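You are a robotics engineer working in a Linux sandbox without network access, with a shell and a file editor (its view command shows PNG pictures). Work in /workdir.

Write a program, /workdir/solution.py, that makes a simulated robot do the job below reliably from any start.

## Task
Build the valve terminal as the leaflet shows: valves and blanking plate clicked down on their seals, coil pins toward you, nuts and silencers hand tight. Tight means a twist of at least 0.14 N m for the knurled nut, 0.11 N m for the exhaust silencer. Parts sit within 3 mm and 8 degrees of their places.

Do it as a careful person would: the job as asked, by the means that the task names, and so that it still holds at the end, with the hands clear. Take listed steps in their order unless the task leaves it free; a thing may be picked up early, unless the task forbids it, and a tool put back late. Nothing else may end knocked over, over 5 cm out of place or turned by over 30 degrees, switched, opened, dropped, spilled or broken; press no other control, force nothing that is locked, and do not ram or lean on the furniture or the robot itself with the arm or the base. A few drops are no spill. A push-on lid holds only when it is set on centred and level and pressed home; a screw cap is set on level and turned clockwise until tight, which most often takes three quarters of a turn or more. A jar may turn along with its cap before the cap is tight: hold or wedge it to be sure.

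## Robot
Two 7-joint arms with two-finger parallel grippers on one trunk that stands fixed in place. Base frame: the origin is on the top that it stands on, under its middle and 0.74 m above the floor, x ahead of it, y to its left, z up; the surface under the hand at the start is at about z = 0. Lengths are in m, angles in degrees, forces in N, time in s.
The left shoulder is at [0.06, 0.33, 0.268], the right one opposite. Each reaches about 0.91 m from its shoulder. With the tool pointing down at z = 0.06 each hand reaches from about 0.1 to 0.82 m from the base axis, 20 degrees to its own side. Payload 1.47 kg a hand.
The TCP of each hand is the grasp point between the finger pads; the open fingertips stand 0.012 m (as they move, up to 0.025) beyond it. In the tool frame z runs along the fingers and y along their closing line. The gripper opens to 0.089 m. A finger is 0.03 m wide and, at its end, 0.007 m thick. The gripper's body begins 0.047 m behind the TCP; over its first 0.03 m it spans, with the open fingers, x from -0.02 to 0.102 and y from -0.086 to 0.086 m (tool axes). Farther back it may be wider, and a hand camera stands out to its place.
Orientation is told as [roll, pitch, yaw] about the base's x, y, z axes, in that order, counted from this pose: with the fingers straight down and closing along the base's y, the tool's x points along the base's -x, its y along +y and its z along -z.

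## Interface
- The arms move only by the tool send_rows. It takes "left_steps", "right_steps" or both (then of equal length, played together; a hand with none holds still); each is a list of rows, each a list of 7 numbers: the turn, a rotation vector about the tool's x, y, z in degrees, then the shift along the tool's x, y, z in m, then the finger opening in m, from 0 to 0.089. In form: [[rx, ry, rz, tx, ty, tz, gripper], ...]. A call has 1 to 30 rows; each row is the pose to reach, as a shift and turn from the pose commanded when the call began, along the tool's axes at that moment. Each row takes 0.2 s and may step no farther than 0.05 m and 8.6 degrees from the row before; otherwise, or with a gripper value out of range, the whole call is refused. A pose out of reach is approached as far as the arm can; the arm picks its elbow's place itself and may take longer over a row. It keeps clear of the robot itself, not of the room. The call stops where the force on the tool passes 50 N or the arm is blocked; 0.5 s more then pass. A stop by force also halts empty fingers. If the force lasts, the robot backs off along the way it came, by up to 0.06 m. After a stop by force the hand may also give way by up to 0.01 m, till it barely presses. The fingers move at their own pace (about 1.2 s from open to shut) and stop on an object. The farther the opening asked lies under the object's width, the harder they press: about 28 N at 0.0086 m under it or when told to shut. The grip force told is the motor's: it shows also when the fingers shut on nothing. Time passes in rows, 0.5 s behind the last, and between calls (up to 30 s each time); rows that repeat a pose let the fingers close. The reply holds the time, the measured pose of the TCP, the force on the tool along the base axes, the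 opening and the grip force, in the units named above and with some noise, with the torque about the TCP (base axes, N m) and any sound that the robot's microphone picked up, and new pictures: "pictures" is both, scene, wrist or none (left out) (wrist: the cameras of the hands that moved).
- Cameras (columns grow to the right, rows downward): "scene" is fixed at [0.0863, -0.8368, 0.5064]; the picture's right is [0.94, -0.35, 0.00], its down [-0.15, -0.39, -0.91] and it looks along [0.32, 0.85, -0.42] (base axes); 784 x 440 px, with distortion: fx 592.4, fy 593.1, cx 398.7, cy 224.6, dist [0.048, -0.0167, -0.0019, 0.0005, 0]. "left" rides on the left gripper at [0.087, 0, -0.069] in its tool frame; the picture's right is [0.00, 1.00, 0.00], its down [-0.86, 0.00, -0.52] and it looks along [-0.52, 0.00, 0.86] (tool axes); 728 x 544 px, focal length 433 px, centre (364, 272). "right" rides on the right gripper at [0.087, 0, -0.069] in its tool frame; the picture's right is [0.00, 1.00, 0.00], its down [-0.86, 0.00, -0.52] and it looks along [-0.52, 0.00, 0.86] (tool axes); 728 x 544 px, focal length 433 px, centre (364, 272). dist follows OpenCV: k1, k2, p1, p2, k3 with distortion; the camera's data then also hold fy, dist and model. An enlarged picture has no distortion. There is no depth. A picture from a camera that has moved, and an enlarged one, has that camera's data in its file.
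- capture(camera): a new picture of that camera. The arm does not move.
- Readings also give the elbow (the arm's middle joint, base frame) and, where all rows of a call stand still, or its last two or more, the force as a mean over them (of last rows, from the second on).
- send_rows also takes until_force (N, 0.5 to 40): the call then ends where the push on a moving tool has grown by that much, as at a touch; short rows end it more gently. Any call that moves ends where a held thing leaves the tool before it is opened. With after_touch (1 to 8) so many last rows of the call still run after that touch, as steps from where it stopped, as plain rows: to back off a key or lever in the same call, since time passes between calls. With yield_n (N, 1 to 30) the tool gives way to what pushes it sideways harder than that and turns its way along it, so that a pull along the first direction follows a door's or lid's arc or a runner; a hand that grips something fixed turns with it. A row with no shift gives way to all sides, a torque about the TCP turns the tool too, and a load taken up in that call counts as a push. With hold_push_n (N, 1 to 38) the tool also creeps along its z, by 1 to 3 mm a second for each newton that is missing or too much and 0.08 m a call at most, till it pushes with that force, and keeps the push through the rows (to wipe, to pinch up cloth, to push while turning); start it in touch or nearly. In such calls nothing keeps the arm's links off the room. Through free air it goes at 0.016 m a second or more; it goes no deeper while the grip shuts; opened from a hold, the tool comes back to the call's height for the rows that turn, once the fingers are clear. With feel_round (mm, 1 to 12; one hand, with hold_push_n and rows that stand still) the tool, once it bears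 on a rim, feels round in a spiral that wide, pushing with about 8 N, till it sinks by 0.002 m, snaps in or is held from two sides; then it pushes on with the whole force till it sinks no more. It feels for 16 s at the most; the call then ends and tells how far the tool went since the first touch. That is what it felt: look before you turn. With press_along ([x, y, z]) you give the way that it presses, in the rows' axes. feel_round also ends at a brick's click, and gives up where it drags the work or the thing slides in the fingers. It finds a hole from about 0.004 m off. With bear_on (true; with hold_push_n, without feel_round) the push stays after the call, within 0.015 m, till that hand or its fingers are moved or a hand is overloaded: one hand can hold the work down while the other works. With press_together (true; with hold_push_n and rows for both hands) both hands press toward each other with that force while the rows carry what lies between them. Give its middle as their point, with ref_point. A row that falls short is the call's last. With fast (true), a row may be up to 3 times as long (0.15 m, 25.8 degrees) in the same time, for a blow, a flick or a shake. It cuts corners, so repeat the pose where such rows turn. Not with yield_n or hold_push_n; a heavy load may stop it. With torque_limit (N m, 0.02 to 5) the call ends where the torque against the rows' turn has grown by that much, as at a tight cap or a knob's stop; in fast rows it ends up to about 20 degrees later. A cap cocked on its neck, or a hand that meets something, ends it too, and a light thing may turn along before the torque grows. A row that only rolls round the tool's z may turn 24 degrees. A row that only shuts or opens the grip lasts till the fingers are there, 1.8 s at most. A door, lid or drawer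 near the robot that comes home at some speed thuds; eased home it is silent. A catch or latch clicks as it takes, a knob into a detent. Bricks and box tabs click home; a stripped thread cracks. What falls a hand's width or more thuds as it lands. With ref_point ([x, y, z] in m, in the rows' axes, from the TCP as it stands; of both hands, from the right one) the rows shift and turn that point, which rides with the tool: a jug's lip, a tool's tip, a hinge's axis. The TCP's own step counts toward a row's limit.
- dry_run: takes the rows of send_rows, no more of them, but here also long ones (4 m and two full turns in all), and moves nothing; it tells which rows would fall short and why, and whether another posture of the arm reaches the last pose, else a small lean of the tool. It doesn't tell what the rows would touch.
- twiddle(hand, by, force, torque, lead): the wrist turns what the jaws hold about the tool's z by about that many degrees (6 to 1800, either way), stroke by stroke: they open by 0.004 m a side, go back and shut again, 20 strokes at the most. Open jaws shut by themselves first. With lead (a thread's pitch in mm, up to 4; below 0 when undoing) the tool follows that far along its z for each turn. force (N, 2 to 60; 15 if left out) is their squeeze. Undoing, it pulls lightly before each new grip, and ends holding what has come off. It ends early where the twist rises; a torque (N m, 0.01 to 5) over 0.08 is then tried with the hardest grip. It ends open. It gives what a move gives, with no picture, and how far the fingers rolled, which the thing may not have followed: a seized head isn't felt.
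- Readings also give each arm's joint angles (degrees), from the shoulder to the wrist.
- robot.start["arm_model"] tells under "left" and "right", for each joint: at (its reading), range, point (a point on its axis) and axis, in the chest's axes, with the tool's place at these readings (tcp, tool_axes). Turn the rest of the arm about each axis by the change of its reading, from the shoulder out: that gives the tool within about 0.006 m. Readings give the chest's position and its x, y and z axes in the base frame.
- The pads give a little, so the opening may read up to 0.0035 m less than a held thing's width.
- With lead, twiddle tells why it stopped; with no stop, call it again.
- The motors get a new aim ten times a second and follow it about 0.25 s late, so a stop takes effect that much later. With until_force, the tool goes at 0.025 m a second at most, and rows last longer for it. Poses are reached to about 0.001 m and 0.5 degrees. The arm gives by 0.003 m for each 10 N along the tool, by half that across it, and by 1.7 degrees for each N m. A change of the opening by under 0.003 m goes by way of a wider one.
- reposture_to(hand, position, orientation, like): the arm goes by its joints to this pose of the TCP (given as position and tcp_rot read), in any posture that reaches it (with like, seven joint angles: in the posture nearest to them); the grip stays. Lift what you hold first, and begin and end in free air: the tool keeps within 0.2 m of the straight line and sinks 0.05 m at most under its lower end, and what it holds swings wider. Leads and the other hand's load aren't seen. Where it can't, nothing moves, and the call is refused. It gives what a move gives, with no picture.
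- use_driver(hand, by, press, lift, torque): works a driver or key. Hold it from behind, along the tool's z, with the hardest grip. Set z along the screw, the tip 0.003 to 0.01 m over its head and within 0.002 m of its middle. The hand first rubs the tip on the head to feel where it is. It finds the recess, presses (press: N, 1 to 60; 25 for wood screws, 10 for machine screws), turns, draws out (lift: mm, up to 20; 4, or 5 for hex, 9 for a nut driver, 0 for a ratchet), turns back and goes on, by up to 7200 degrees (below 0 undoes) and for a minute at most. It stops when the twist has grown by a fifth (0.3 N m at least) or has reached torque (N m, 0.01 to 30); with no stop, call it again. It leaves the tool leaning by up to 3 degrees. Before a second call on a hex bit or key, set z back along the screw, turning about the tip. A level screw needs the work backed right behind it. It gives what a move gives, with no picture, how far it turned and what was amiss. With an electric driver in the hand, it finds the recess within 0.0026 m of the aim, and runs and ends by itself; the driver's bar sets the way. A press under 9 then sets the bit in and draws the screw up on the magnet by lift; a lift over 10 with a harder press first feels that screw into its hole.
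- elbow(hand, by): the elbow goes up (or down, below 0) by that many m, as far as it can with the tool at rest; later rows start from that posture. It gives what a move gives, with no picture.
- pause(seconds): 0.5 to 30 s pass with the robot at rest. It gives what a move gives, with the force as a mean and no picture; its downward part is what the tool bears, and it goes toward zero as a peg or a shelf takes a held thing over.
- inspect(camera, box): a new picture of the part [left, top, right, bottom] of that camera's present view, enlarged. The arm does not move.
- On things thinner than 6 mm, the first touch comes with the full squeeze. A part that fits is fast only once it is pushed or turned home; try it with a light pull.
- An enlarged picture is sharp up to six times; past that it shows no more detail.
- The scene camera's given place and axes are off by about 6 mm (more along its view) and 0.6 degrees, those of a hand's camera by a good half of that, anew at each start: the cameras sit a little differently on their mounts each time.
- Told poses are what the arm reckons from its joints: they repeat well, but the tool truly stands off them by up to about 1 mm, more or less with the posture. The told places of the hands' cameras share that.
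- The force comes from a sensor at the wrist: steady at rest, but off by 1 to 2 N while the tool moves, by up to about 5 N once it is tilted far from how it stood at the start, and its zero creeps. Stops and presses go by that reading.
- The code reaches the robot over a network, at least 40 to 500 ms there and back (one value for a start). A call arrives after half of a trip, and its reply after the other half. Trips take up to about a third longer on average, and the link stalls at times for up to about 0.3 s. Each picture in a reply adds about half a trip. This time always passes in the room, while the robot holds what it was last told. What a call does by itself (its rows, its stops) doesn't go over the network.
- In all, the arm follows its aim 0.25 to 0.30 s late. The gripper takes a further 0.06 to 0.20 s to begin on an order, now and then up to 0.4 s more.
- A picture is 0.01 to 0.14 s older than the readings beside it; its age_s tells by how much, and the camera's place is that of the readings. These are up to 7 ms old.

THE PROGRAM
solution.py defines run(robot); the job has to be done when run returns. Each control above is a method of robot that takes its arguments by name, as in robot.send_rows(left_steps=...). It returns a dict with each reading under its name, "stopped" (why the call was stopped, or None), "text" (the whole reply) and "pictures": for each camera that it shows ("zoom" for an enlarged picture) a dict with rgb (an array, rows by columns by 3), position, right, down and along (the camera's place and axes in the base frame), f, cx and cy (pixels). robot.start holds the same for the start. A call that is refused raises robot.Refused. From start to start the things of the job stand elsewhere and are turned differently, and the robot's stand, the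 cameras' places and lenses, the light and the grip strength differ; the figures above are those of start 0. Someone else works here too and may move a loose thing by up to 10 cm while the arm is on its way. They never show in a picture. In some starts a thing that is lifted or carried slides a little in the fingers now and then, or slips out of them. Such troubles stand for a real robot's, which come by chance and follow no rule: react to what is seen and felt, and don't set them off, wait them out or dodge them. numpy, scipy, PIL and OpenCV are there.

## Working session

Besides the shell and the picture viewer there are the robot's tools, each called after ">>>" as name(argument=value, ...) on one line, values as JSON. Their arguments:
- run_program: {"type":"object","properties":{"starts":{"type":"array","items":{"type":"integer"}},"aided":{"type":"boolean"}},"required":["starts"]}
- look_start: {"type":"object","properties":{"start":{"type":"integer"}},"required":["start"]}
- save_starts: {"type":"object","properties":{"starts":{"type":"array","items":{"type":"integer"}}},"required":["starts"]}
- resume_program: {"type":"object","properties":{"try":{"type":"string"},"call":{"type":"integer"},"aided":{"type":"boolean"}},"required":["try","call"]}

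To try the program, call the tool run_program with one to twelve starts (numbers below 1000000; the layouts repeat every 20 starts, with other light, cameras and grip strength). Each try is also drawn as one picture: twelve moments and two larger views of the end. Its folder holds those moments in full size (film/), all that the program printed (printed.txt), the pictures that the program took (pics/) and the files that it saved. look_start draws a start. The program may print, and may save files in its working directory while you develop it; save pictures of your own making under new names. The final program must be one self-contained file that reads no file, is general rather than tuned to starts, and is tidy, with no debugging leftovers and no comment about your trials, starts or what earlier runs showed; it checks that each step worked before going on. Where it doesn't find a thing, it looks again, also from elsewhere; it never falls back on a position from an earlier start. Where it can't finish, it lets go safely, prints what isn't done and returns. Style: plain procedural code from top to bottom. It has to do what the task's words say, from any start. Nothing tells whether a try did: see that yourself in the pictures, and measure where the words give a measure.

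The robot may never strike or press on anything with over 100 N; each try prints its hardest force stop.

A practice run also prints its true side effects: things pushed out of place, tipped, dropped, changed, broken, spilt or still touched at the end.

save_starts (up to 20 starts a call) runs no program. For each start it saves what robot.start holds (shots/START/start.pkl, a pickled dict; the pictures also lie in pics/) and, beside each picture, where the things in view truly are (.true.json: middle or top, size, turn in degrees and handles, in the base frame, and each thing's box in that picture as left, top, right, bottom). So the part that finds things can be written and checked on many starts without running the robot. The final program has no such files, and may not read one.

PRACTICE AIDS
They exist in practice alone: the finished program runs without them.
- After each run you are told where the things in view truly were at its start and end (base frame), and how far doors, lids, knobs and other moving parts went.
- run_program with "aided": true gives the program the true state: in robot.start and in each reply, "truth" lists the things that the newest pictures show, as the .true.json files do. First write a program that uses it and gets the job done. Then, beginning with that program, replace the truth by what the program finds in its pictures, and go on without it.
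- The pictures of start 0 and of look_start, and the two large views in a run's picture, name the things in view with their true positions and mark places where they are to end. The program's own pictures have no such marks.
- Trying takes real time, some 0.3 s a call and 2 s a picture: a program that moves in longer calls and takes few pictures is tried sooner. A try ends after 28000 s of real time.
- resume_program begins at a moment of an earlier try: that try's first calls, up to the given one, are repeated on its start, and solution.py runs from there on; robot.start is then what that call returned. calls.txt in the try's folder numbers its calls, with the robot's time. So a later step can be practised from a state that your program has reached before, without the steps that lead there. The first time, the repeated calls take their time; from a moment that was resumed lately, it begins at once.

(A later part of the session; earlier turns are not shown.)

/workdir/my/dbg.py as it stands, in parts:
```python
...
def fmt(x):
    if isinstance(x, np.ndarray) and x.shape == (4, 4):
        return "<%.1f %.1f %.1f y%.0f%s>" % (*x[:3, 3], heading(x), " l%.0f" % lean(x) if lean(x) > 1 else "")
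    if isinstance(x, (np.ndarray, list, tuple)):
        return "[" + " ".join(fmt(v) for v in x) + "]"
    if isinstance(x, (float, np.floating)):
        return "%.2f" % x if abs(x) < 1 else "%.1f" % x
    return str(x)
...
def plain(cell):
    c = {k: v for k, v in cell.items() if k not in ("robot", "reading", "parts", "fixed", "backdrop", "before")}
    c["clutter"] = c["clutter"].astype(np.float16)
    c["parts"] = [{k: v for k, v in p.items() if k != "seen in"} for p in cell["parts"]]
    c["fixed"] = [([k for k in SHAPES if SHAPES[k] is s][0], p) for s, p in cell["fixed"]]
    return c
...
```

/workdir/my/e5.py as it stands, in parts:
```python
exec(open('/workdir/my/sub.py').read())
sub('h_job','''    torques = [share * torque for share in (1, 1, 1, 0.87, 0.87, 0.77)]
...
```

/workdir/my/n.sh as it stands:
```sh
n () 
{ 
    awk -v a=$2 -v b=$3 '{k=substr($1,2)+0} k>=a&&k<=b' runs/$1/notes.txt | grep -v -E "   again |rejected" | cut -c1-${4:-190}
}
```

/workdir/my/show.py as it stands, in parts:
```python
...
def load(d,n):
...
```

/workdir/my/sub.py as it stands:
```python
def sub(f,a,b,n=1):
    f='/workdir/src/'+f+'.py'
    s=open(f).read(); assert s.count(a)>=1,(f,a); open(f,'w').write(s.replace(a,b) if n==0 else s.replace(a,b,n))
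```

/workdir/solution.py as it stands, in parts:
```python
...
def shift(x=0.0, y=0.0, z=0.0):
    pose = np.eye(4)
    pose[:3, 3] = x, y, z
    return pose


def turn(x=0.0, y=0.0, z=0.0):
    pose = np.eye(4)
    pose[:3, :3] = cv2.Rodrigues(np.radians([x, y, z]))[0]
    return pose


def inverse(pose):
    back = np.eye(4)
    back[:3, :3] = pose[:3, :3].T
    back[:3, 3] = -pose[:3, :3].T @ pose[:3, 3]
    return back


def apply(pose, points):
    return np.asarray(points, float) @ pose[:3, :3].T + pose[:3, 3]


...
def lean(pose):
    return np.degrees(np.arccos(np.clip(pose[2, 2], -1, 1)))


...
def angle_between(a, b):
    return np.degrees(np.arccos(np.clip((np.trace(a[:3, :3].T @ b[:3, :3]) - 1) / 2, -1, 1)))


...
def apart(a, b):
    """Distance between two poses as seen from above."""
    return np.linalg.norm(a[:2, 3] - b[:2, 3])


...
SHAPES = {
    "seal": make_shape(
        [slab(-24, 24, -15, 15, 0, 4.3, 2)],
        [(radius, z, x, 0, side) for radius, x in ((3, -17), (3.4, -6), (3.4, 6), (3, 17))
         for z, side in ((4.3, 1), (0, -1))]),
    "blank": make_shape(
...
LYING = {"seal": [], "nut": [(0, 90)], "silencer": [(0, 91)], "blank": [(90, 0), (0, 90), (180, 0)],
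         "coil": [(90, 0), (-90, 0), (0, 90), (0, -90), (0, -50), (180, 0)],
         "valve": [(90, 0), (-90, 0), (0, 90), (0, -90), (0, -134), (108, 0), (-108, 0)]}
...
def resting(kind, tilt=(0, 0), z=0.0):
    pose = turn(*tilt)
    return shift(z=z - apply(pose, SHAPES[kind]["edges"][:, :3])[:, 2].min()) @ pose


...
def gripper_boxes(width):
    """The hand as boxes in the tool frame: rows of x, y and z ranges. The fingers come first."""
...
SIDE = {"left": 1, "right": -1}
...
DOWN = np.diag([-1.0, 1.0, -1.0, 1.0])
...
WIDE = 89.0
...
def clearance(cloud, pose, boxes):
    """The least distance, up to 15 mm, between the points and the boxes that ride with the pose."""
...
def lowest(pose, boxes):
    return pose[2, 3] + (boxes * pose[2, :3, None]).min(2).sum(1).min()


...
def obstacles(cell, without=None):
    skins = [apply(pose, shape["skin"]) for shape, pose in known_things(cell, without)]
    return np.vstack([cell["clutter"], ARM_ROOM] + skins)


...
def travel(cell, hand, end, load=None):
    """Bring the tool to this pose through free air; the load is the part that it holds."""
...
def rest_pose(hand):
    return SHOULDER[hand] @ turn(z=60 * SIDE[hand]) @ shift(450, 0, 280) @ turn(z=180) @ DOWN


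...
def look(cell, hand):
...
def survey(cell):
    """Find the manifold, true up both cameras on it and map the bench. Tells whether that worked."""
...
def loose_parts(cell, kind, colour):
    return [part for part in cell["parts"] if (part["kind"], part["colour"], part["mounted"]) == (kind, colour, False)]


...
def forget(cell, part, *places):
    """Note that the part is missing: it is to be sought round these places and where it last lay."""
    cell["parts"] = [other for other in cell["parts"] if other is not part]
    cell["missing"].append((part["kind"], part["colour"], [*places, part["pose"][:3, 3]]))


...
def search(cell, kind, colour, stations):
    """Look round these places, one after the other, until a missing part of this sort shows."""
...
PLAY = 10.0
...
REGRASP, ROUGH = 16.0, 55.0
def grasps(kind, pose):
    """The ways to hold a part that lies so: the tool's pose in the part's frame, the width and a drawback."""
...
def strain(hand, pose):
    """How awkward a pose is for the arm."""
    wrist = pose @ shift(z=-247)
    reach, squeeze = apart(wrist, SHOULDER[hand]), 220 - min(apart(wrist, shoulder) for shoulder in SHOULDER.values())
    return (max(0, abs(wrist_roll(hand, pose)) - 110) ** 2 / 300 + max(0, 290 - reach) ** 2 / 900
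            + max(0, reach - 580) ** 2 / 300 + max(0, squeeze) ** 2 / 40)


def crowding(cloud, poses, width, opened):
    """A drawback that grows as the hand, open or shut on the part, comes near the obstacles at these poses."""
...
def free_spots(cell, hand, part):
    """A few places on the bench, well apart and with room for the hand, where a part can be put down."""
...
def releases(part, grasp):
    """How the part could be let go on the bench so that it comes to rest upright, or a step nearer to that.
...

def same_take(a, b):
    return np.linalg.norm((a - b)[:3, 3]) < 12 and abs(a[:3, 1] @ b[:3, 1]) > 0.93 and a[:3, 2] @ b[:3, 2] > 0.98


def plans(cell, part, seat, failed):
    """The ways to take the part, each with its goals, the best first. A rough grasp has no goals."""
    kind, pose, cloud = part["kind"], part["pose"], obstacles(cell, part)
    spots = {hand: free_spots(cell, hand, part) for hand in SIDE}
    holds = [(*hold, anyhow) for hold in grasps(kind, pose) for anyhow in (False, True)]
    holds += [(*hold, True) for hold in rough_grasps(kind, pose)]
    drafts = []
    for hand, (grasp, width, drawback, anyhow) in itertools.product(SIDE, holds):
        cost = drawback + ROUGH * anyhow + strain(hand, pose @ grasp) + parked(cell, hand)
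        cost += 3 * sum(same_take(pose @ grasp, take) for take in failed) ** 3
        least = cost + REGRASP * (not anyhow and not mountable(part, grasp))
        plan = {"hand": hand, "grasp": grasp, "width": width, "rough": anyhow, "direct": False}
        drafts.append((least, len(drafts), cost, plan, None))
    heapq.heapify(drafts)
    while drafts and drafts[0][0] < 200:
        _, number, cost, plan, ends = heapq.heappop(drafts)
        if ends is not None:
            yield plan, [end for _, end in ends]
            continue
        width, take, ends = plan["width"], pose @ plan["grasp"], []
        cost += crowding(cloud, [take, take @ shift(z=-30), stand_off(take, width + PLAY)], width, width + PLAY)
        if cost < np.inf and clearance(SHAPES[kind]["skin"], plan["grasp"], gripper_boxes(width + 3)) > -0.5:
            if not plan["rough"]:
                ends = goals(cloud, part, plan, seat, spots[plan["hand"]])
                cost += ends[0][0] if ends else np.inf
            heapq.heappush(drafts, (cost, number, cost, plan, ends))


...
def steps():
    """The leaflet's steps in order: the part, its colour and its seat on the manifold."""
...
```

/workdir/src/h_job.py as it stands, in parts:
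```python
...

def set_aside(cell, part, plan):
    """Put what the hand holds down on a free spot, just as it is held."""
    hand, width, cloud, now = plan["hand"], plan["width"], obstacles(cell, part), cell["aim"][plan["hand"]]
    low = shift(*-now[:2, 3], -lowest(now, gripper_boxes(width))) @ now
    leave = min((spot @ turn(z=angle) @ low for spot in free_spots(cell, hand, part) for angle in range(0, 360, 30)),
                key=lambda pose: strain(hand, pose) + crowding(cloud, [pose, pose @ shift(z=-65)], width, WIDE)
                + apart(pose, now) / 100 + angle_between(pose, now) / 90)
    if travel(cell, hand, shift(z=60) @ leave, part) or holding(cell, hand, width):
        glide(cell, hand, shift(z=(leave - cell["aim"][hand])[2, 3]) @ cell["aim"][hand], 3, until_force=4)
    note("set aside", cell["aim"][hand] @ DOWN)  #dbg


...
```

View /workdir/my/t.png

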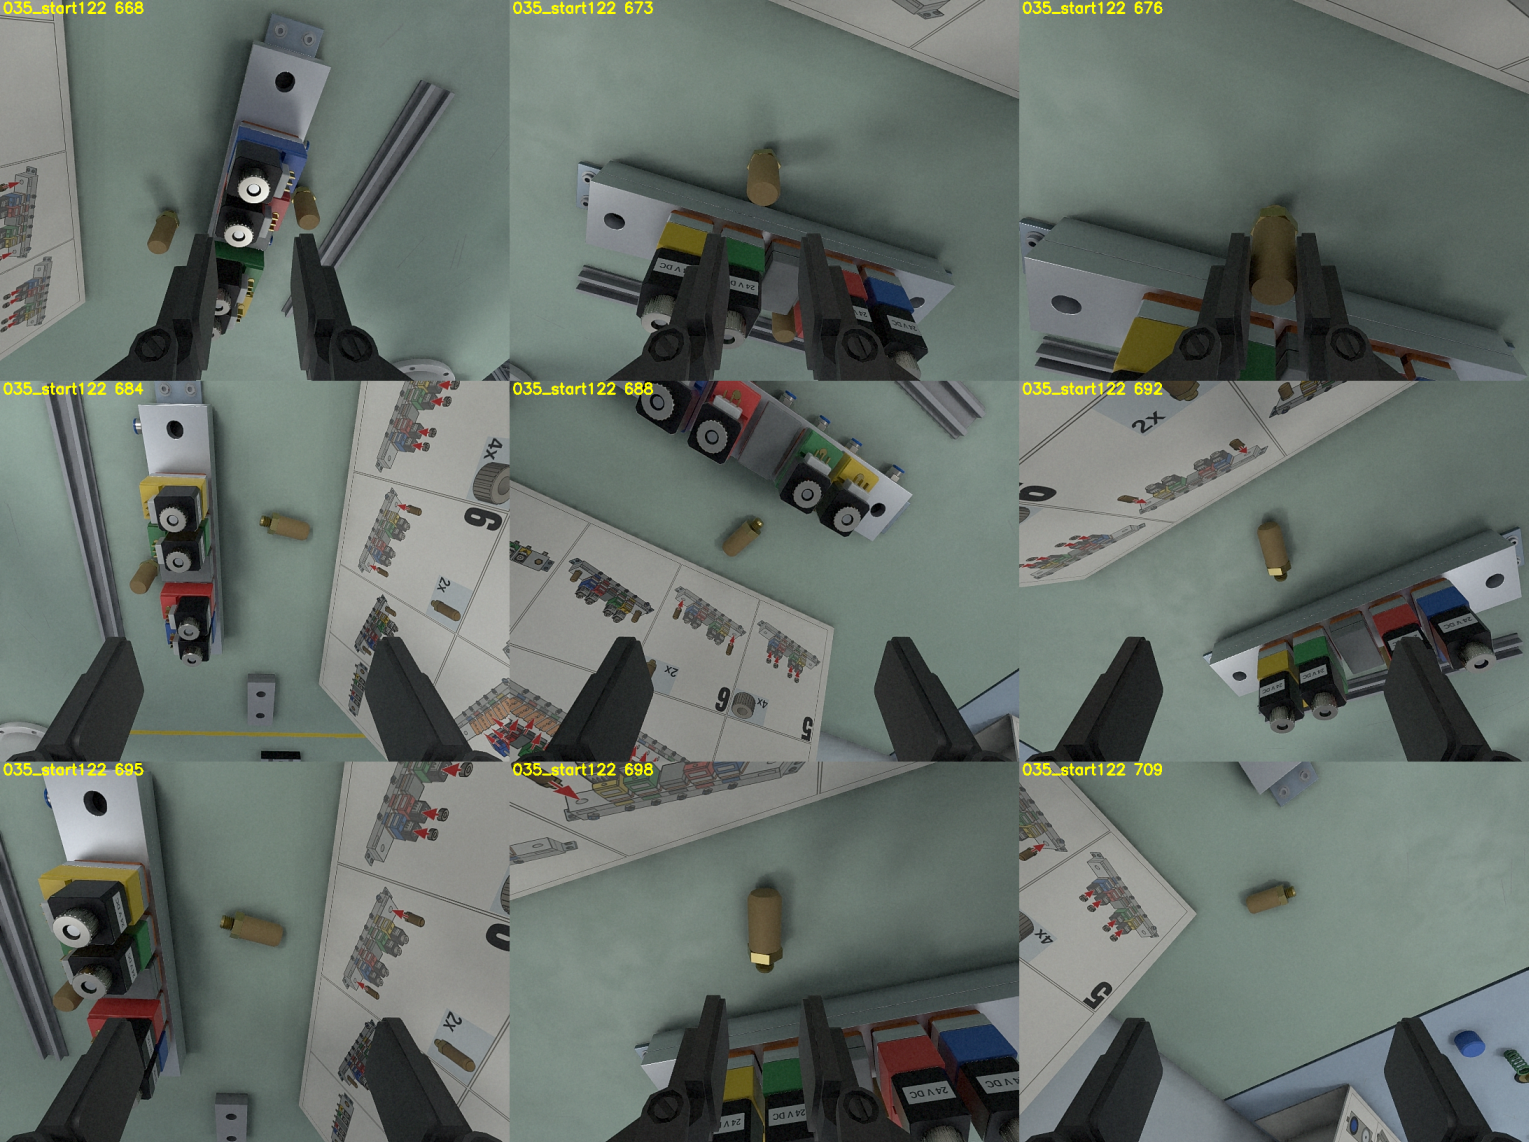

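```bash
cd /workdir && cat > my/t25.py <<'EOF'
exec(open('/workdir/solution.py').read())
import json,glob,os,pickle,sys
exec(open('/workdir/my/dbg.py').read())
D='runs/035_start122'
F=sorted(glob.glob(D+'/pics/*.png'),key=lambda f:int(os.path.basename(f).split('_')[0]))[3:]
class R:
    def capture(s,camera):
        f=F.pop(0);p=json.load(open(f[:-4]+'.json'));p['rgb']=cv2.imread(f)[:,:,::-1].copy();return {'pictures':{camera:p}}
cell = {"robot": R(), "reading": {h+k:v for h in SIDE for k,v in (('_gripper_width',.089),)}, "parts": [], "fixed": [(SHAPES["robot"], np.eye(4))],
            "clutter": np.zeros((0, 3)), "backdrop": {}, "before": None, "missing": [], "unlatched": False,
            "mount": dict.fromkeys(SIDE, np.eye(4)), "tint": dict.fromkeys(SIDE), "grip": dict.fromkeys(SIDE, WIDE),'ahead':{h:[0]*99 for h in SIDE},'aim':{h:rest_pose(h) for h in SIDE}}
tool_pose=lambda c,h:np.eye(4);unwind=lambda *a:0
look_from=lambda c,h,P:[look(c,h) for p in P]
print(survey(cell),len(cell['parts']))
for kind,col,seat in steps()[:18]:
    loose_parts(cell,kind,col)[0].update(pose=cell['manifold']@seat,mounted=True)
S=loose_parts(cell,'silencer','brown');print([fmt(p['pose']) for p in S])
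part=max(S,key=lambda p:p['pose'][0,3]);cell['aim']['left']=shift(300,0,200)@DOWN
seat=cell['manifold']@steps()[18][2];out=[]
for n in (684,709,734,758,783,807):
    while int(os.path.basename(F[0]).split('_')[0])<n: F.pop(0)
    forget(cell,part);cell['missing'].clear()
    search(cell,'silencer','brown',[part['pose'][:3,3]])
    part=cell['parts'][-1];print(n,fmt(part['pose']));out.append(part['pose'])
    for plan,ends in itertools.islice(plans(cell,part,seat,[]),4):
        print('   ',plan['hand'],plan['rough'],fmt(part['pose']@plan['grasp']@DOWN),fmt(ends[0]['goal']@plan['grasp']@DOWN) if ends else '')
pickle.dump((plain(cell),out),open('my/s122.pkl','wb'))
EOF
time python3 my/t25.py; . my/n.sh; n 029_start68 717 860 210 | grep -v "held\|marks\| off" | cut -c1-210 | awk '!/ dry /||++k<6'
```

```text
True 20
['<338.2 46.5 0.0 y-0>', '<457.9 107.8 0.0 y-0>']
684 <461.4 106.5 10.5 y-15 l91>
    left True <484.6 100.3 28.1 y165> 
    left True <495.6 97.4 28.8 y165 l14> 
    left True <484.3 100.4 27.9 y150> 
    left True <484.3 100.3 27.9 y180> 
709 <439.2 302.4 10.5 y-15 l91>
    left True <471.0 293.9 28.1 y165> 
    left True <478.1 292.0 29.0 y165> 
    left True <471.0 294.3 27.9 y180> 
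    left True <470.8 293.6 27.9 y150> 
734 <431.0 303.8 10.5 y-15 l91>
    left True <462.9 295.3 28.1 y165> 
    left True <470.0 293.4 29.0 y165> 
    left True <462.9 295.7 27.9 y180> 
    left True <462.8 295.0 27.9 y150> 
758 <431.3 303.6 10.5 y-15 l91>
    left True <463.1 295.0 28.1 y165> 
    left True <470.2 293.0 29.0 y165> 
    left True <462.9 294.6 27.9 y150> 
    left True <463.1 295.3 27.9 y180> 
783 <430.8 303.7 10.5 y-15 l91>
    left True <462.7 295.2 28.1 y165> 
    left True <469.9 293.5 29.0 y165> 
    left True <462.8 295.7 27.9 y180> 
    left True <462.6 295.0 27.9 y150> 
807 <432.2 303.2 10.5 y-15 l91>
    left True <464.1 294.8 28.1 y165> 
    left True <471.2 293.1 29.0 y165> 
    left True <464.1 295.3 27.9 y180> 
    left True <463.9 294.6 27.9 y150> 
#717 examined silencer [102.5 -192.3 12.0] 0.48 <137.5 -189.6 10.5 y-175 l91> 
#718 dry left hand would fall short: row 8, 11, 12, 13, 14, 15, 16 (row 8: the arm would meet the robot's body; short by 0.012 m and 0.0 degrees; another posture of the arm reaches the last pose)
#720 dry left hand would fall short: row 6, 7, 8, 9, 10, 11, 12 (row 6: the arm would meet the robot's body; short by 0.023 m and 2.0 degrees; another posture of the arm reaches the last pose)
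#721 dry left hand would fall short: row 6, 7, 8, 9, 10, 11, 12 (row 6: the arm would meet the robot's body; short by 0.023 m and 2.0 degrees; another posture of the arm reaches the last pose)
#722 dry left hand would fall short: row 6, 7, 8, 9, 10, 11, 12 (row 6: the arm would meet the robot's body; short by 0.023 m and 2.0 degrees; another posture of the arm reaches the last pose)
#723 dry left hand would fall short: row 6, 7, 8, 9, 10, 11, 12 (row 6: the arm would meet the robot's body; short by 0.023 m and 2.0 degrees; another posture of the arm reaches the last pose)
#724 plan right put down 36.0 w 19.6 <137.5 -189.6 10.5 y-175 l91> <84.8 -187.9 30.2 y-176 l63> <507.8 -118.1 52.0 y148 l30> <490.4 -105.5 0.0 y128> 0
#726 close look True True [0.40 -0.24 0.00] 0.22 
#736 lowered [-0.60 1.3 -0.23] [-0.30 0.30 0.40]
#742 plan right direct 1.1 w 19.6 <490.4 -105.5 0.0 y128> <490.4 -105.5 59.2 y-52> <390.4 -102.6 78.5 y-40> <390.4 -102.6 19.3 y140> 0
#744 close look True True [-0.68 1.3 0.00] 0.00 
#758 lowered [-0.82 0.72 4.1] [-0.30 0.20 0.50]
#759 first 3.4 [0.60 0.50 0.70]
#774    > stopped in row 9 (right hand): the torque grew by the amount asked; the commanded pose is now the measured one
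#776 twiddle 4 5.5 [fingers rolled: 11.0 strokes: 2 stopped: the twist at the wrist rose to the torque asked for] 29.2 <389.8 -101.6 78.0 y-55> <389.9 -100.6 78.5 y-84>
#780 sits 0.80 1.0 [-0.72 0.32 0.14] [0.09 0.29 0.00] 
#780 LAST LOOK
#792 last seal 0.87 0.61 1.5
#792 last seal 0.64 1.2 0.33
#792 last seal 0.57 5.5 1.4
#792 last seal 0.68 4.1 2.7
#792 last seal 0.88 0.87 3.4
#792 last valve 0.69 0.50 2.1
#792 last valve 0.75 0.34 1.7
#792 last valve 0.72 0.63 1.5
#792 last valve 0.74 0.51 1.9
#792 last coil 0.82 0.90 3.4
#792 last coil 0.79 0.75 2.5
#792 last coil 0.79 0.74 3.0
#792 last coil 0.82 0.41 2.2
#792 last silencer 0.73 0.43 0.19
#792 last blank 0.74 0.43 2.5
#792 last nut 0.70 0.85 0.59
#792 last nut 0.68 0.88 2.2
#792 last nut 0.70 0.92 2.1
#792 last nut 0.69 0.90 2.1
#792 last silencer 0.78 0.52 0.25
real	0m32.174s
user	0m31.468s
sys	0m0.346s
```

```bash
cd /workdir && rm -rf my/src_v9; cp -r src my/src_v9; cp solution.py my/solution_v9.py; cat > /tmp/ed.py <<'EOF'
exec(open('/workdir/my/sub.py').read())
old=open('/workdir/src/h_job.py').read()
i=old.index('def set_aside');j=old.index('    if travel(cell, hand, shift(z=60)')
sub('h_job',old[i:j],'''def set_aside(cell, part, plan):
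    """Put what the hand holds down on a free spot, tilted just as it is held."""
    hand, width, leave = plan["hand"], plan["width"], aside_pose(cell, part, plan)
    cell["asides"].append(leave)
''')
sub('g_plan','''def same_take(a, b):''','''def aside_pose(cell, part, plan):
    """Where the hand leaves a part just as it holds it: turned so that it can be set upright next, and never twice alike."""
    kind, hand, cloud, now = part["kind"], plan["hand"], obstacles(cell, part), cell["aim"][plan["hand"]]
    low = shift(*-now[:2, 3], -lowest(now, gripper_boxes(plan["width"]))) @ now
    lying = shift(z=-apply(low @ part["held"], SHAPES[kind]["edges"][:, :3])[:, 2].min()) @ low @ part["held"]
    holds = [(drawback + min(map(first, releases(dict(part, pose=lying), grasp)), default=np.inf), lying @ grasp, width)
             for grasp, width, drawback in grasps(kind, lying) if lean(lying) > 45 and spans(kind, grasp, width)]
    holds = sorted(holds, key=first)[:15]
    choices = []
    for at in (spot @ turn(z=angle) for spot in free_spots(cell, hand, part) for angle in range(0, 360, 30)):
        leave = at @ low
        later = [cost + min(strain(side, at @ take) for side in SIDE)
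                 + crowding(cloud, [at @ take, at @ take @ shift(z=-70)], width, width + PLAY) for cost, take, width in holds]
        alike = sum(apart(leave, other) < 40 and angle_between(leave, other) < 40 for other in cell["asides"])
        cost = strain(hand, leave) + crowding(cloud, [leave, leave @ shift(z=-65)], plan["width"], WIDE)
        cost += apart(leave, now) / 100 + angle_between(leave, now) / 90 + 10 * alike + min(later + [2 * ROUGH])
        choices.append((cost, leave))
    return min(choices, key=first)[1]


def spans(kind, grasp, width):
    """Whether the hand has room for the part itself in this grasp."""
    return clearance(SHAPES[kind]["skin"], grasp, gripper_boxes(width + 3)) > -0.5


def same_take(a, b):''')
sub('g_plan','''clearance(SHAPES[kind]["skin"], plan["grasp"], gripper_boxes(width + 3)) > -0.5:''','''spans(kind, plan["grasp"], width):''')
sub('h_job','''"missing": [], "unlatched": False,''','''"missing": [], "asides": [], "unlatched": False,''')
EOF
python3 /tmp/ed.py && python3 my/build.py final && python3 my/lint.py; cat > my/t26.py <<'EOF'
import os;os.environ['OMP_NUM_THREADS']=os.environ['OPENBLAS_NUM_THREADS']='1'
exec(open('/workdir/solution.py').read())
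import pickle,sys,time
exec(open('/workdir/my/dbg.py').read())
def thaw(c):
    c['fixed']=[(SHAPES[k],p) for k,p in c['fixed']];c['clutter']=c['clutter'].astype(float);return c
def chain(cell,part,seat):
    cell['asides']=[];o=''
    for _ in range(7):
        P=list(itertools.islice(plans(cell,part,seat,[]),1))
        if not P: return o+'NONE'
        plan,ends=P[0]
        if plan['rough']:
            part['held']=inverse(plan['grasp']);cell['aim'][plan['hand']]=part['pose']@plan['grasp']@shift(z=-70)
            t=time.time();p=aside_pose(cell,part,plan);T.append(time.time()-t);cell['asides'].append(p);p=p@part['held']
            part['pose']=shift(z=-apply(p,SHAPES[part['kind']]['edges'][:,:3])[:,2].min())@p;o+='R'
        elif ends[0]['direct']: return o+'D'
        else: part['pose']=ends[0]['rest'];o+='P'
    return o+'LOOP'
T=[0]
if sys.argv[1]=='122':
    cell,out=pickle.load(open('my/s122.pkl','rb'));thaw(cell);part=cell['parts'][-1]
    for p in out[:2]:
        part['pose']=p;print(chain(cell,part,cell['manifold']@steps()[18][2]))
    sys.argv.pop(1)
for k in map(int,sys.argv[2:]):
    cell=thaw(pickle.load(open(f'runs/{sys.argv[1]}/cp{k:02d}.pkl','rb'))[0]);kind,col,seat=steps()[k]
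    part=loose_parts(cell,kind,col)[0];spot=free_spots(cell,'left',part)[0]
    for tilt in LYING[kind]:
        o=[]
        for a in range(0,360,45 if len(LYING[kind])<2 else 90):
            part['pose']=spot@turn(z=a)@resting(kind,tilt);o.append(chain(cell,part,cell['manifold']@seat))
        print(kind,tilt,fmt(spot),*o,'%.1f'%max(T),flush=True)
EOF
(timeout 280 python3 my/t26.py 122 031_start83 18 15 5 11 > /tmp/a.txt 2>&1 &  timeout 280 python3 my/t26.py 031_start94 19 7 > /tmp/b.txt 2>&1; wait); cat /tmp/a.txt /tmp/b.txt
```

```text
1788 lines
unused {'run'}
[(1328, 126)]
['    return np.degrees(np.arccos(np.clip((np.trace(a[:3, :3].T @ b[:3, :3]) - 1) / 2, -1, 1)))', '    print("Not done: " + ", ".join(undone) if undone else "The terminal is built.")']
RPD
RPD
silencer (0, 91) <465.3 244.4 0.0 y-0> RPD PD PD PD PD PD PD RPD 1.1
nut (0, 90) <465.3 269.4 0.0 y-0> PD PD PD PD PD PD PD PD 1.1
blank (90, 0) <465.3 419.4 0.0 y-0> PD PD PD PD 1.1
blank (0, 90) <465.3 419.4 0.0 y-0> PD PD PD PD 1.1
blank (180, 0) <465.3 419.4 0.0 y-0> RRRRRRRLOOP RRRRRRRLOOP RRRRRRRLOOP RRRRRRRLOOP 1.1
coil (90, 0) <490.3 294.4 0.0 y-0> PPD PPD PPD PPD 1.1
coil (-90, 0) <490.3 294.4 0.0 y-0> PPD PPD PPD PPD 1.1
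coil (0, 90) <490.3 294.4 0.0 y-0> PD PD PD PD 1.1
coil (0, -90) <490.3 294.4 0.0 y-0> PD PD PD PD 1.1
coil (0, -50) <490.3 294.4 0.0 y-0> PD PD PD PD 1.1
coil (180, 0) <490.3 294.4 0.0 y-0> PPD PPD PPD PPD 1.1
silencer (0, 91) <189.8 -79.7 0.0 y-0> PD RPD PD RRPD PD RPD RPD PD 1.1
valve (90, 0) <440.4 495.0 0.0 y-0> PD PD PD PD 1.1
valve (-90, 0) <440.4 495.0 0.0 y-0> PD PD PD PD 1.1
valve (0, 90) <440.4 495.0 0.0 y-0> PD PD PD PD 1.1
valve (0, -90) <440.4 495.0 0.0 y-0> PD PD PD PD 1.1
valve (0, -134) <440.4 495.0 0.0 y-0> PPD PD PPD PD 1.1
valve (108, 0) <440.4 495.0 0.0 y-0> PD PD PD PD 1.1
valve (-108, 0) <440.4 495.0 0.0 y-0> PD PD PD PD 1.1
```

```bash
cd /workdir && ls && cat my/build.py && grep -n "def aside_pose" -A75 src/g_plan*
```

```text
my
pics
runs
shots
solution.py
src
start0
#!/usr/bin/env python3
# build.py            -> development build
# build.py cpNN.pkl   -> development build that resumes from a checkpoint
# build.py final      -> clean build
import sys,glob,re,pickle
s=''.join(open(f).read().rstrip('\n')+'\n\n\n' for f in sorted(glob.glob('/workdir/src/[a-z]_*.py'))).rstrip('\n')+'\n'
a=sys.argv[1] if len(sys.argv)>1 else ''
if a=='final':
    out=[]
    for l in s.split('\n'):
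        if '#dbg' in l:
            alt=l.split('#dbg')[1].strip()
            if alt: out.append(re.match(' *',l).group()+alt)
        else: out.append(l)
    s='\n'.join(out)
else:
    s+=open('/workdir/my/dbg.py').read()
    for a in sys.argv[1:]:
        if a.endswith('.py'): s+='\n'+open(a).read()
        else: b=open(a,'rb').read();s+='RESUME = %r\n'%b;print('call',pickle.loads(b)[2])
compile(s,'solution.py','exec')
open('/workdir/solution.py','w').write(s);print(len(s.split('\n')),'lines')
140:def aside_pose(cell, part, plan):
141-    """Where the hand leaves a part just as it holds it: turned so that it can be set upright next, and never twice alike."""
142-    kind, hand, cloud, now = part["kind"], plan["hand"], obstacles(cell, part), cell["aim"][plan["hand"]]
143-    low = shift(*-now[:2, 3], -lowest(now, gripper_boxes(plan["width"]))) @ now
144-    lying = shift(z=-apply(low @ part["held"], SHAPES[kind]["edges"][:, :3])[:, 2].min()) @ low @ part["held"]
145-    holds = [(drawback + min(map(first, releases(dict(part, pose=lying), grasp)), default=np.inf), lying @ grasp, width)
146-             for grasp, width, drawback in grasps(kind, lying) if lean(lying) > 45 and spans(kind, grasp, width)]
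147-    holds = sorted(holds, key=first)[:15]
148-    choices = []
149-    for at in (spot @ turn(z=angle) for spot in free_spots(cell, hand, part) for angle in range(0, 360, 30)):
150-        leave = at @ low
151-        later = [cost + min(strain(side, at @ take) for side in SIDE)
152-                 + crowding(cloud, [at @ take, at @ take @ shift(z=-70)], width, width + PLAY) for cost, take, width in holds]
153-        alike = sum(apart(leave, other) < 40 and angle_between(leave, other) < 40 for other in cell["asides"])
154-        cost = strain(hand, leave) + crowding(cloud, [leave, leave @ shift(z=-65)], plan["width"], WIDE)
155-        cost += apart(leave, now) / 100 + angle_between(leave, now) / 90 + 10 * alike + min(later + [2 * ROUGH])
156-        choices.append((cost, leave))
157-    return min(choices, key=first)[1]
158-
159-
160-def spans(kind, grasp, width):
161-    """Whether the hand has room for the part itself in this grasp."""
162-    return clearance(SHAPES[kind]["skin"], grasp, gripper_boxes(width + 3)) > -0.5
163-
164-
165-def same_take(a, b):
166-    return np.linalg.norm((a - b)[:3, 3]) < 12 and abs(a[:3, 1] @ b[:3, 1]) > 0.93 and a[:3, 2] @ b[:3, 2] > 0.98
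167-
168-
169-def plans(cell, part, seat, failed):
170-    """The ways to take the part, each with its goals, the best first. A rough grasp has no goals."""
171-    kind, pose, cloud = part["kind"], part["pose"], obstacles(cell, part)
172-    spots = {hand: free_spots(cell, hand, part) for hand in SIDE}
173-    holds = [(*hold, anyhow) for hold in grasps(kind, pose) for anyhow in (False, True)]
174-    holds += [(*hold, True) for hold in rough_grasps(kind, pose)]
175-    drafts = []
176-    for hand, (grasp, width, drawback, anyhow) in itertools.product(SIDE, holds):
177-        cost = drawback + ROUGH * anyhow + strain(hand, pose @ grasp) + parked(cell, hand)
178-        cost += 3 * sum(same_take(pose @ grasp, take) for take in failed) ** 3
179-        least = cost + REGRASP * (not anyhow and not mountable(part, grasp))
180-        plan = {"hand": hand, "grasp": grasp, "width": width, "rough": anyhow, "direct": False}
181-        drafts.append((least, len(drafts), cost, plan, None))
182-    heapq.heapify(drafts)
183-    while drafts and drafts[0][0] < 200:
184-        _, number, cost, plan, ends = heapq.heappop(drafts)
185-        if ends is not None:
186-            yield dict(plan, cost=cost), [end for _, end in ends]  #dbg yield plan, [end for _, end in ends]
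187-            continue
188-        width, take, ends = plan["width"], pose @ plan["grasp"], []
189-        cost += crowding(cloud, [take, take @ shift(z=-30), stand_off(take, width + PLAY)], width, width + PLAY)
190-        if cost < np.inf and spans(kind, plan["grasp"], width):
191-            if not plan["rough"]:
192-                ends = goals(cloud, part, plan, seat, spots[plan["hand"]])
193-                cost += ends[0][0] if ends else np.inf
194-            heapq.heappush(drafts, (cost, number, cost, plan, ends))
195-
196-
197-def choose_plan(cell, part, seat, failed):
198-    """The best plan that the arm can follow, or None."""
199-    cloud, refused = obstacles(cell, part), []
200-    for plan, ends in itertools.islice(plans(cell, part, seat, failed), 150):
201-        hand, take, boxes = plan["hand"], part["pose"] @ plan["grasp"], gripper_boxes(plan["width"] + PLAY)
202-        if any(hand == other and angle_between(take, pose) < 10 and apart(take, pose) < 6 for other, pose in refused):
203-            continue
204-        give_way(cell, hand)
205-        above = stand_off(take, plan["width"] + PLAY)
206-        for end in ends[:1] * 2 + [end for end in ends[1:4] if end["direct"] == ends[0]["direct"]] or [{}] * 2:
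207-            way = route(hand, cell["aim"][hand], above, cloud, boxes) + [take]
208-            if end:
209-                leave = end["goal"] @ plan["grasp"]
210-                way += route(hand, above, shift(z=70) @ leave, cloud, boxes) + [leave]
211-            if in_reach(cell, hand, way):
212-                note("plan", hand, "rough" if plan["rough"] else "direct" if end["direct"] else "put down", plan["cost"], "w", plan["width"], part["pose"], take @ DOWN, *([leave @ DOWN, end["goal"], end["short"]] if end else []))  #dbg
213-                return {**plan, **end}
214-            park(cell, hand)
215-        refused.append((hand, take))
```

```bash
cd /workdir && cat my/sub.py && cat my/t26.py && free -m && nproc
```

```text
def sub(f,a,b,n=1):
    f='/workdir/src/'+f+'.py'
    s=open(f).read(); assert s.count(a)>=1,(f,a); open(f,'w').write(s.replace(a,b) if n==0 else s.replace(a,b,n))
import os;os.environ['OMP_NUM_THREADS']=os.environ['OPENBLAS_NUM_THREADS']='1'
exec(open('/workdir/solution.py').read())
import pickle,sys,time
exec(open('/workdir/my/dbg.py').read())
def thaw(c):
    c['fixed']=[(SHAPES[k],p) for k,p in c['fixed']];c['clutter']=c['clutter'].astype(float);return c
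def chain(cell,part,seat):
    cell['asides']=[];o=''
    for _ in range(7):
        P=list(itertools.islice(plans(cell,part,seat,[]),1))
        if not P: return o+'NONE'
        plan,ends=P[0]
        if plan['rough']:
            part['held']=inverse(plan['grasp']);cell['aim'][plan['hand']]=part['pose']@plan['grasp']@shift(z=-70)
            t=time.time();p=aside_pose(cell,part,plan);T.append(time.time()-t);cell['asides'].append(p);p=p@part['held']
            part['pose']=shift(z=-apply(p,SHAPES[part['kind']]['edges'][:,:3])[:,2].min())@p;o+='R'
        elif ends[0]['direct']: return o+'D'
        else: part['pose']=ends[0]['rest'];o+='P'
    return o+'LOOP'
T=[0]
if sys.argv[1]=='122':
    cell,out=pickle.load(open('my/s122.pkl','rb'));thaw(cell);part=cell['parts'][-1]
    for p in out[:2]:
        part['pose']=p;print(chain(cell,part,cell['manifold']@steps()[18][2]))
    sys.argv.pop(1)
for k in map(int,sys.argv[2:]):
    cell=thaw(pickle.load(open(f'runs/{sys.argv[1]}/cp{k:02d}.pkl','rb'))[0]);kind,col,seat=steps()[k]
    part=loose_parts(cell,kind,col)[0];spot=free_spots(cell,'left',part)[0]
    for tilt in LYING[kind]:
        o=[]
        for a in range(0,360,45 if len(LYING[kind])<2 else 90):
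            part['pose']=spot@turn(z=a)@resting(kind,tilt);o.append(chain(cell,part,cell['manifold']@seat))
        print(kind,tilt,fmt(spot),*o,'%.1f'%max(T),flush=True)
               total        used        free      shared  buff/cache   available
Mem:            3984         395        3383          13         470        3589
Swap:              0           0           0
2
```

```bash
cd /workdir && wc -l src/* && sed -n 1,140p src/g_plan.py && sed -n 215,400p src/g_plan.py
```

```text
  138 src/a_geom.py
  128 src/b_models.py
  188 src/c_fit.py
  251 src/d_scene.py
  234 src/e_move.py
  244 src/f_stock.py
  216 src/g_plan.py
  412 src/h_job.py
 1811 total
# ---------------------------------------------------------------- choosing a grasp

ENDS, FLANKS, FACES = [turn(z=90), turn(z=270)], [turn(), turn(z=180)], [turn(x=90), turn(x=-90)]
ALL_ROUND = [turn(z=angle) for angle in range(0, 360, 20)]
# Point between the pads, turns of the hand about the part, width, how far the tips pass the point, drawback.
HOLDS = {
    "seal": [((0, 0, 2.2), ENDS, 48, 5.5, 0), ((0, 0, 2.2), ENDS, 48, 1.4, 3), ((0, 0, 2.2), FLANKS, 30, 1.2, 6)],
    "blank": [((0, 0, 9), ENDS, 50, 6, 0), ((0, 0, 9), FLANKS, 30, 6, 4)],
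    "valve": [((0, 0, 18), ENDS, 50, 13, 0), ((0, 0, 18), ENDS, 50, 4, 2), ((0, 0, 18), FLANKS, 30, 10, 4),
              ((9, 0, 48), ALL_ROUND, 10, 11, 10)],
    "coil": [((0, 0, 13), FLANKS, 28, 7, 0), ((0, 0, 15), FLANKS, 28, 0, 3), ((-3, 0, 21), ENDS, 36, 2.5, 8),
             ((0, 0, 13.3), FACES, 26.7, 7, 0)],
    "nut": [((0, 0, 5.5), ALL_ROUND, 18.6, 4, 0), ((0, 0, 5.5), ALL_ROUND, 18.6, 2.5, 2)],
    "silencer": [((0, 0, 40), ALL_ROUND, 19.6, 6, 0)],
}
# Heights above the seat at which a part is let go where the fingers have no room further down: it slides the rest.
SLIDES = {"seal": (4.5,), "coil": (0, 23)}
# How far off its middle a part may be held for the fingers to pass its neighbours on the terminal.
OFF_MIDDLE = {"seal": 5, "blank": 5, "valve": 5, "coil": 12, "nut": 3, "silencer": 12}
PLAY = 10.0
# The drawbacks of putting a part down to take it anew, and of just moving it into the open to look at it again.
REGRASP, ROUGH = 16.0, 55.0


def grasps(kind, pose):
    """The ways to hold a part that lies so: the tool's pose in the part's frame, the width and a drawback."""
    for point, turns, width, depth, drawback in HOLDS[kind]:
        tips = gripper_boxes(width)[:2]
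        for about, pitch in itertools.product(turns, range(-180, 180, 15)):
            facing = shift(*point) @ about @ turn(y=pitch)
            tilt = lean(pose @ facing)
            for aside in (0, -9, 9) if tilt < 76 and abs((pose @ facing)[2, 1]) < 0.35 else ():
                take = pose @ facing @ DOWN @ shift(aside, 0, depth - tip_reach(width))
                sunk = max(0, 0.7 - lowest(take, tips))
                if sunk < 0.1 + 5 * np.sin(np.radians(tilt)):
                    yield inverse(pose) @ shift(z=sunk) @ take, width, drawback + tilt / 8 + abs(aside) / 3 + sunk


def rough_grasps(kind, pose):
    """Grasps from straight above for a part that lies anyhow: it settles between the pads."""
    middle = middle_of(kind, pose)
    for angle, depth, aside in itertools.product(range(0, 360, 15), (min(7, middle[2] - 1), 0, -6), (0, -9, 9)):
        facing = shift(*middle) @ turn(z=angle) @ DOWN @ shift(aside)
        skin = apply(inverse(facing) @ pose, SHAPES[kind]["skin"])
        across, caught = (skin[(np.abs(skin[:, 0]) < 16) & (skin[:, 2] < depth + more), 1] for more in (2, -2))
        if len(caught):
            width = np.ptp(across)
            take = facing @ shift(0, across.min() + width / 2, depth - tip_reach(width))
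            unsure = 40 * (1 - np.abs((inverse(pose) @ take)[:3, 1]).max()) + 3 * (width - np.ptp(caught))
            yield inverse(pose) @ take, width, unsure + width / 8 - depth / 2 + abs(aside) / 3


def strain(hand, pose):
    """How awkward a pose is for the arm."""
    wrist = pose @ shift(z=-247)
    reach, squeeze = apart(wrist, SHOULDER[hand]), 220 - min(apart(wrist, shoulder) for shoulder in SHOULDER.values())
    return (max(0, abs(wrist_roll(hand, pose)) - 110) ** 2 / 300 + max(0, 290 - reach) ** 2 / 900
            + max(0, reach - 580) ** 2 / 300 + max(0, squeeze) ** 2 / 40)


def crowding(cloud, poses, width, opened):
    """A drawback that grows as the hand, open or shut on the part, comes near the obstacles at these poses."""
    boxes = np.vstack([gripper_boxes(width)[:2], gripper_boxes(opened)])
    tips = lowest(poses[0], boxes[:2])
    cloud = cloud[cloud[:, 2] > tips - 0.5]
    room = np.inf if lowest(poses[0], boxes[4:]) > 2 and tips > -2 else -np.inf
    for pose in poses:
        if room > -1:
            room = min(room, clearance(cloud, pose, boxes))
    return max(0, 5 - room) ** 2 if room > -1 else np.inf


def stand_off(pose, width):
    """The pose from which the hand looks at a part before it goes in: back along the fingers."""
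    back = pose @ shift(z=-70)
    return shift(z=max(0, HEADROOM - lowest(back, gripper_boxes(width))) * (lean(pose @ DOWN) < 20)) @ back


def free_spots(cell, hand, part):
    """A few places on the bench, well apart and with room for the hand, where a part can be put down."""
    spots = apply(cell["manifold"], list(itertools.product(range(-150, 101, 25), range(-325, 401, 25), [0])))
    room, _ = cKDTree(obstacles(cell, part)[:, :2]).query(spots[:, :2])
    reach = np.linalg.norm(spots - SHOULDER[hand][:3, 3], axis=1)
    costs = np.maximum(0, 80 - room) ** 2 / 3 + np.linalg.norm(spots - part["pose"][:3, 3], axis=1) / 4 + abs(reach - 420)
    chosen = []
    for spot in spots[np.argsort(costs)][:60]:
        if all(np.linalg.norm(spot - other) > 70 for other in chosen):
            chosen.append(spot)
    return [shift(*spot) for spot in chosen[:4]]


def releases(part, grasp):
    """How the part could be let go on the bench so that it comes to rest upright, or a step nearer to that.

    Gives a drawback, its pose in the fingers and its pose at rest: it may tip the last bit by itself.
    """
    kind, corners = part["kind"], SHAPES[part["kind"]]["edges"][:, :3]
    halfway = {"coil": [(0, 90)], "blank": [(90, 0), (-90, 0)], "valve": [(0, -90), (90, 0), (-90, 0)],
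               "nut": [90 * grasp[:2, 1], -90 * grasp[:2, 1]]}.get(kind, [])
    balance = OVER[kind][:3, 3] / 2 if kind in OVER else CORES[kind].mean(0)
    for tilt, short in itertools.product([(0, 0)] + halfway * int(lean(part["pose"]) > 60), (0, -15, 15, -30, 30)):
        rest = resting(kind, tilt)
        axis = (rest @ grasp)[:3, 1]
        held, further = (turn(*(angle * axis)) @ rest for angle in (short, short + 12 * np.sign(short)))
        heights = [apply(pose, balance)[2] - apply(pose, corners)[:, 2].min() for pose in (held, further)]
        same = any(tilt) and rest[2, :3] @ part["pose"][2, :3] > 0.9
        if abs(axis[2]) < 0.1 and heights[1] >= heights[0] and lean(held @ grasp @ DOWN) < 76 and not same:
            pivot = corners[apply(held, corners)[:, 2].argmin()]
            held = shift(*(apply(rest, pivot) - apply(held, pivot))) @ held
            yield REGRASP + lean(rest) / 6 + lean(held @ grasp @ DOWN) / 12 + abs(short) / 8, held, rest


def goals(cloud, part, plan, seat, spots):
    """Where this grasp can bring the part, with the drawback of each: to its seat or to a free spot."""
    kind, hand, grasp, width = part["kind"], plan["hand"], plan["grasp"], plan["width"]
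    found = []
    if mountable(part, grasp):
        angles = range(0, 360, SYMMETRY[kind]) if SYMMETRY[kind] > 1 else [105 - wrist_roll(hand, seat @ grasp)]
        for angle, short in itertools.product(angles, SLIDES.get(kind, (0,))):
            goal = seat @ turn(z=angle)
            cost = short / 15 + crowding(cloud, [shift(z=short) @ goal @ grasp], width, width + 7) / 20
            found.append((cost, {"goal": goal, "rest": goal, "short": short, "direct": True}))
    for (cost, held, rest), spot in itertools.product(releases(part, grasp), spots):
        for roll in (0,) if lean(held @ grasp @ DOWN) < 20 else range(-120, 121, 60):
            at = spot @ turn(z=roll - wrist_roll(hand, spot @ held @ grasp))
            leave = at @ held @ grasp
            found.append((cost + crowding(cloud, [leave, leave @ shift(z=-65)], width, width + 30),
                          {"goal": at @ held, "rest": at @ rest, "short": 0, "direct": False}))
    roll = wrist_roll(hand, part["pose"] @ grasp)
    return sorted(((cost + strain(hand, end["goal"] @ grasp) + abs(roll - wrist_roll(hand, end["goal"] @ grasp)) / 300, end)
                   for cost, end in found if cost < np.inf), key=first)


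def mountable(part, grasp):
    """Whether the part can go on its seat in this grasp."""
    unfit = part["kind"] == "valve" and grasp[2, 3] > 50 or apart(grasp, np.eye(4)) > OFF_MIDDLE[part["kind"]]
    return lean(part["pose"]) < 5 and lean(grasp @ DOWN) < 1 and not unfit


def aside_pose(cell, part, plan):
        refused.append((hand, take))
    return None
```

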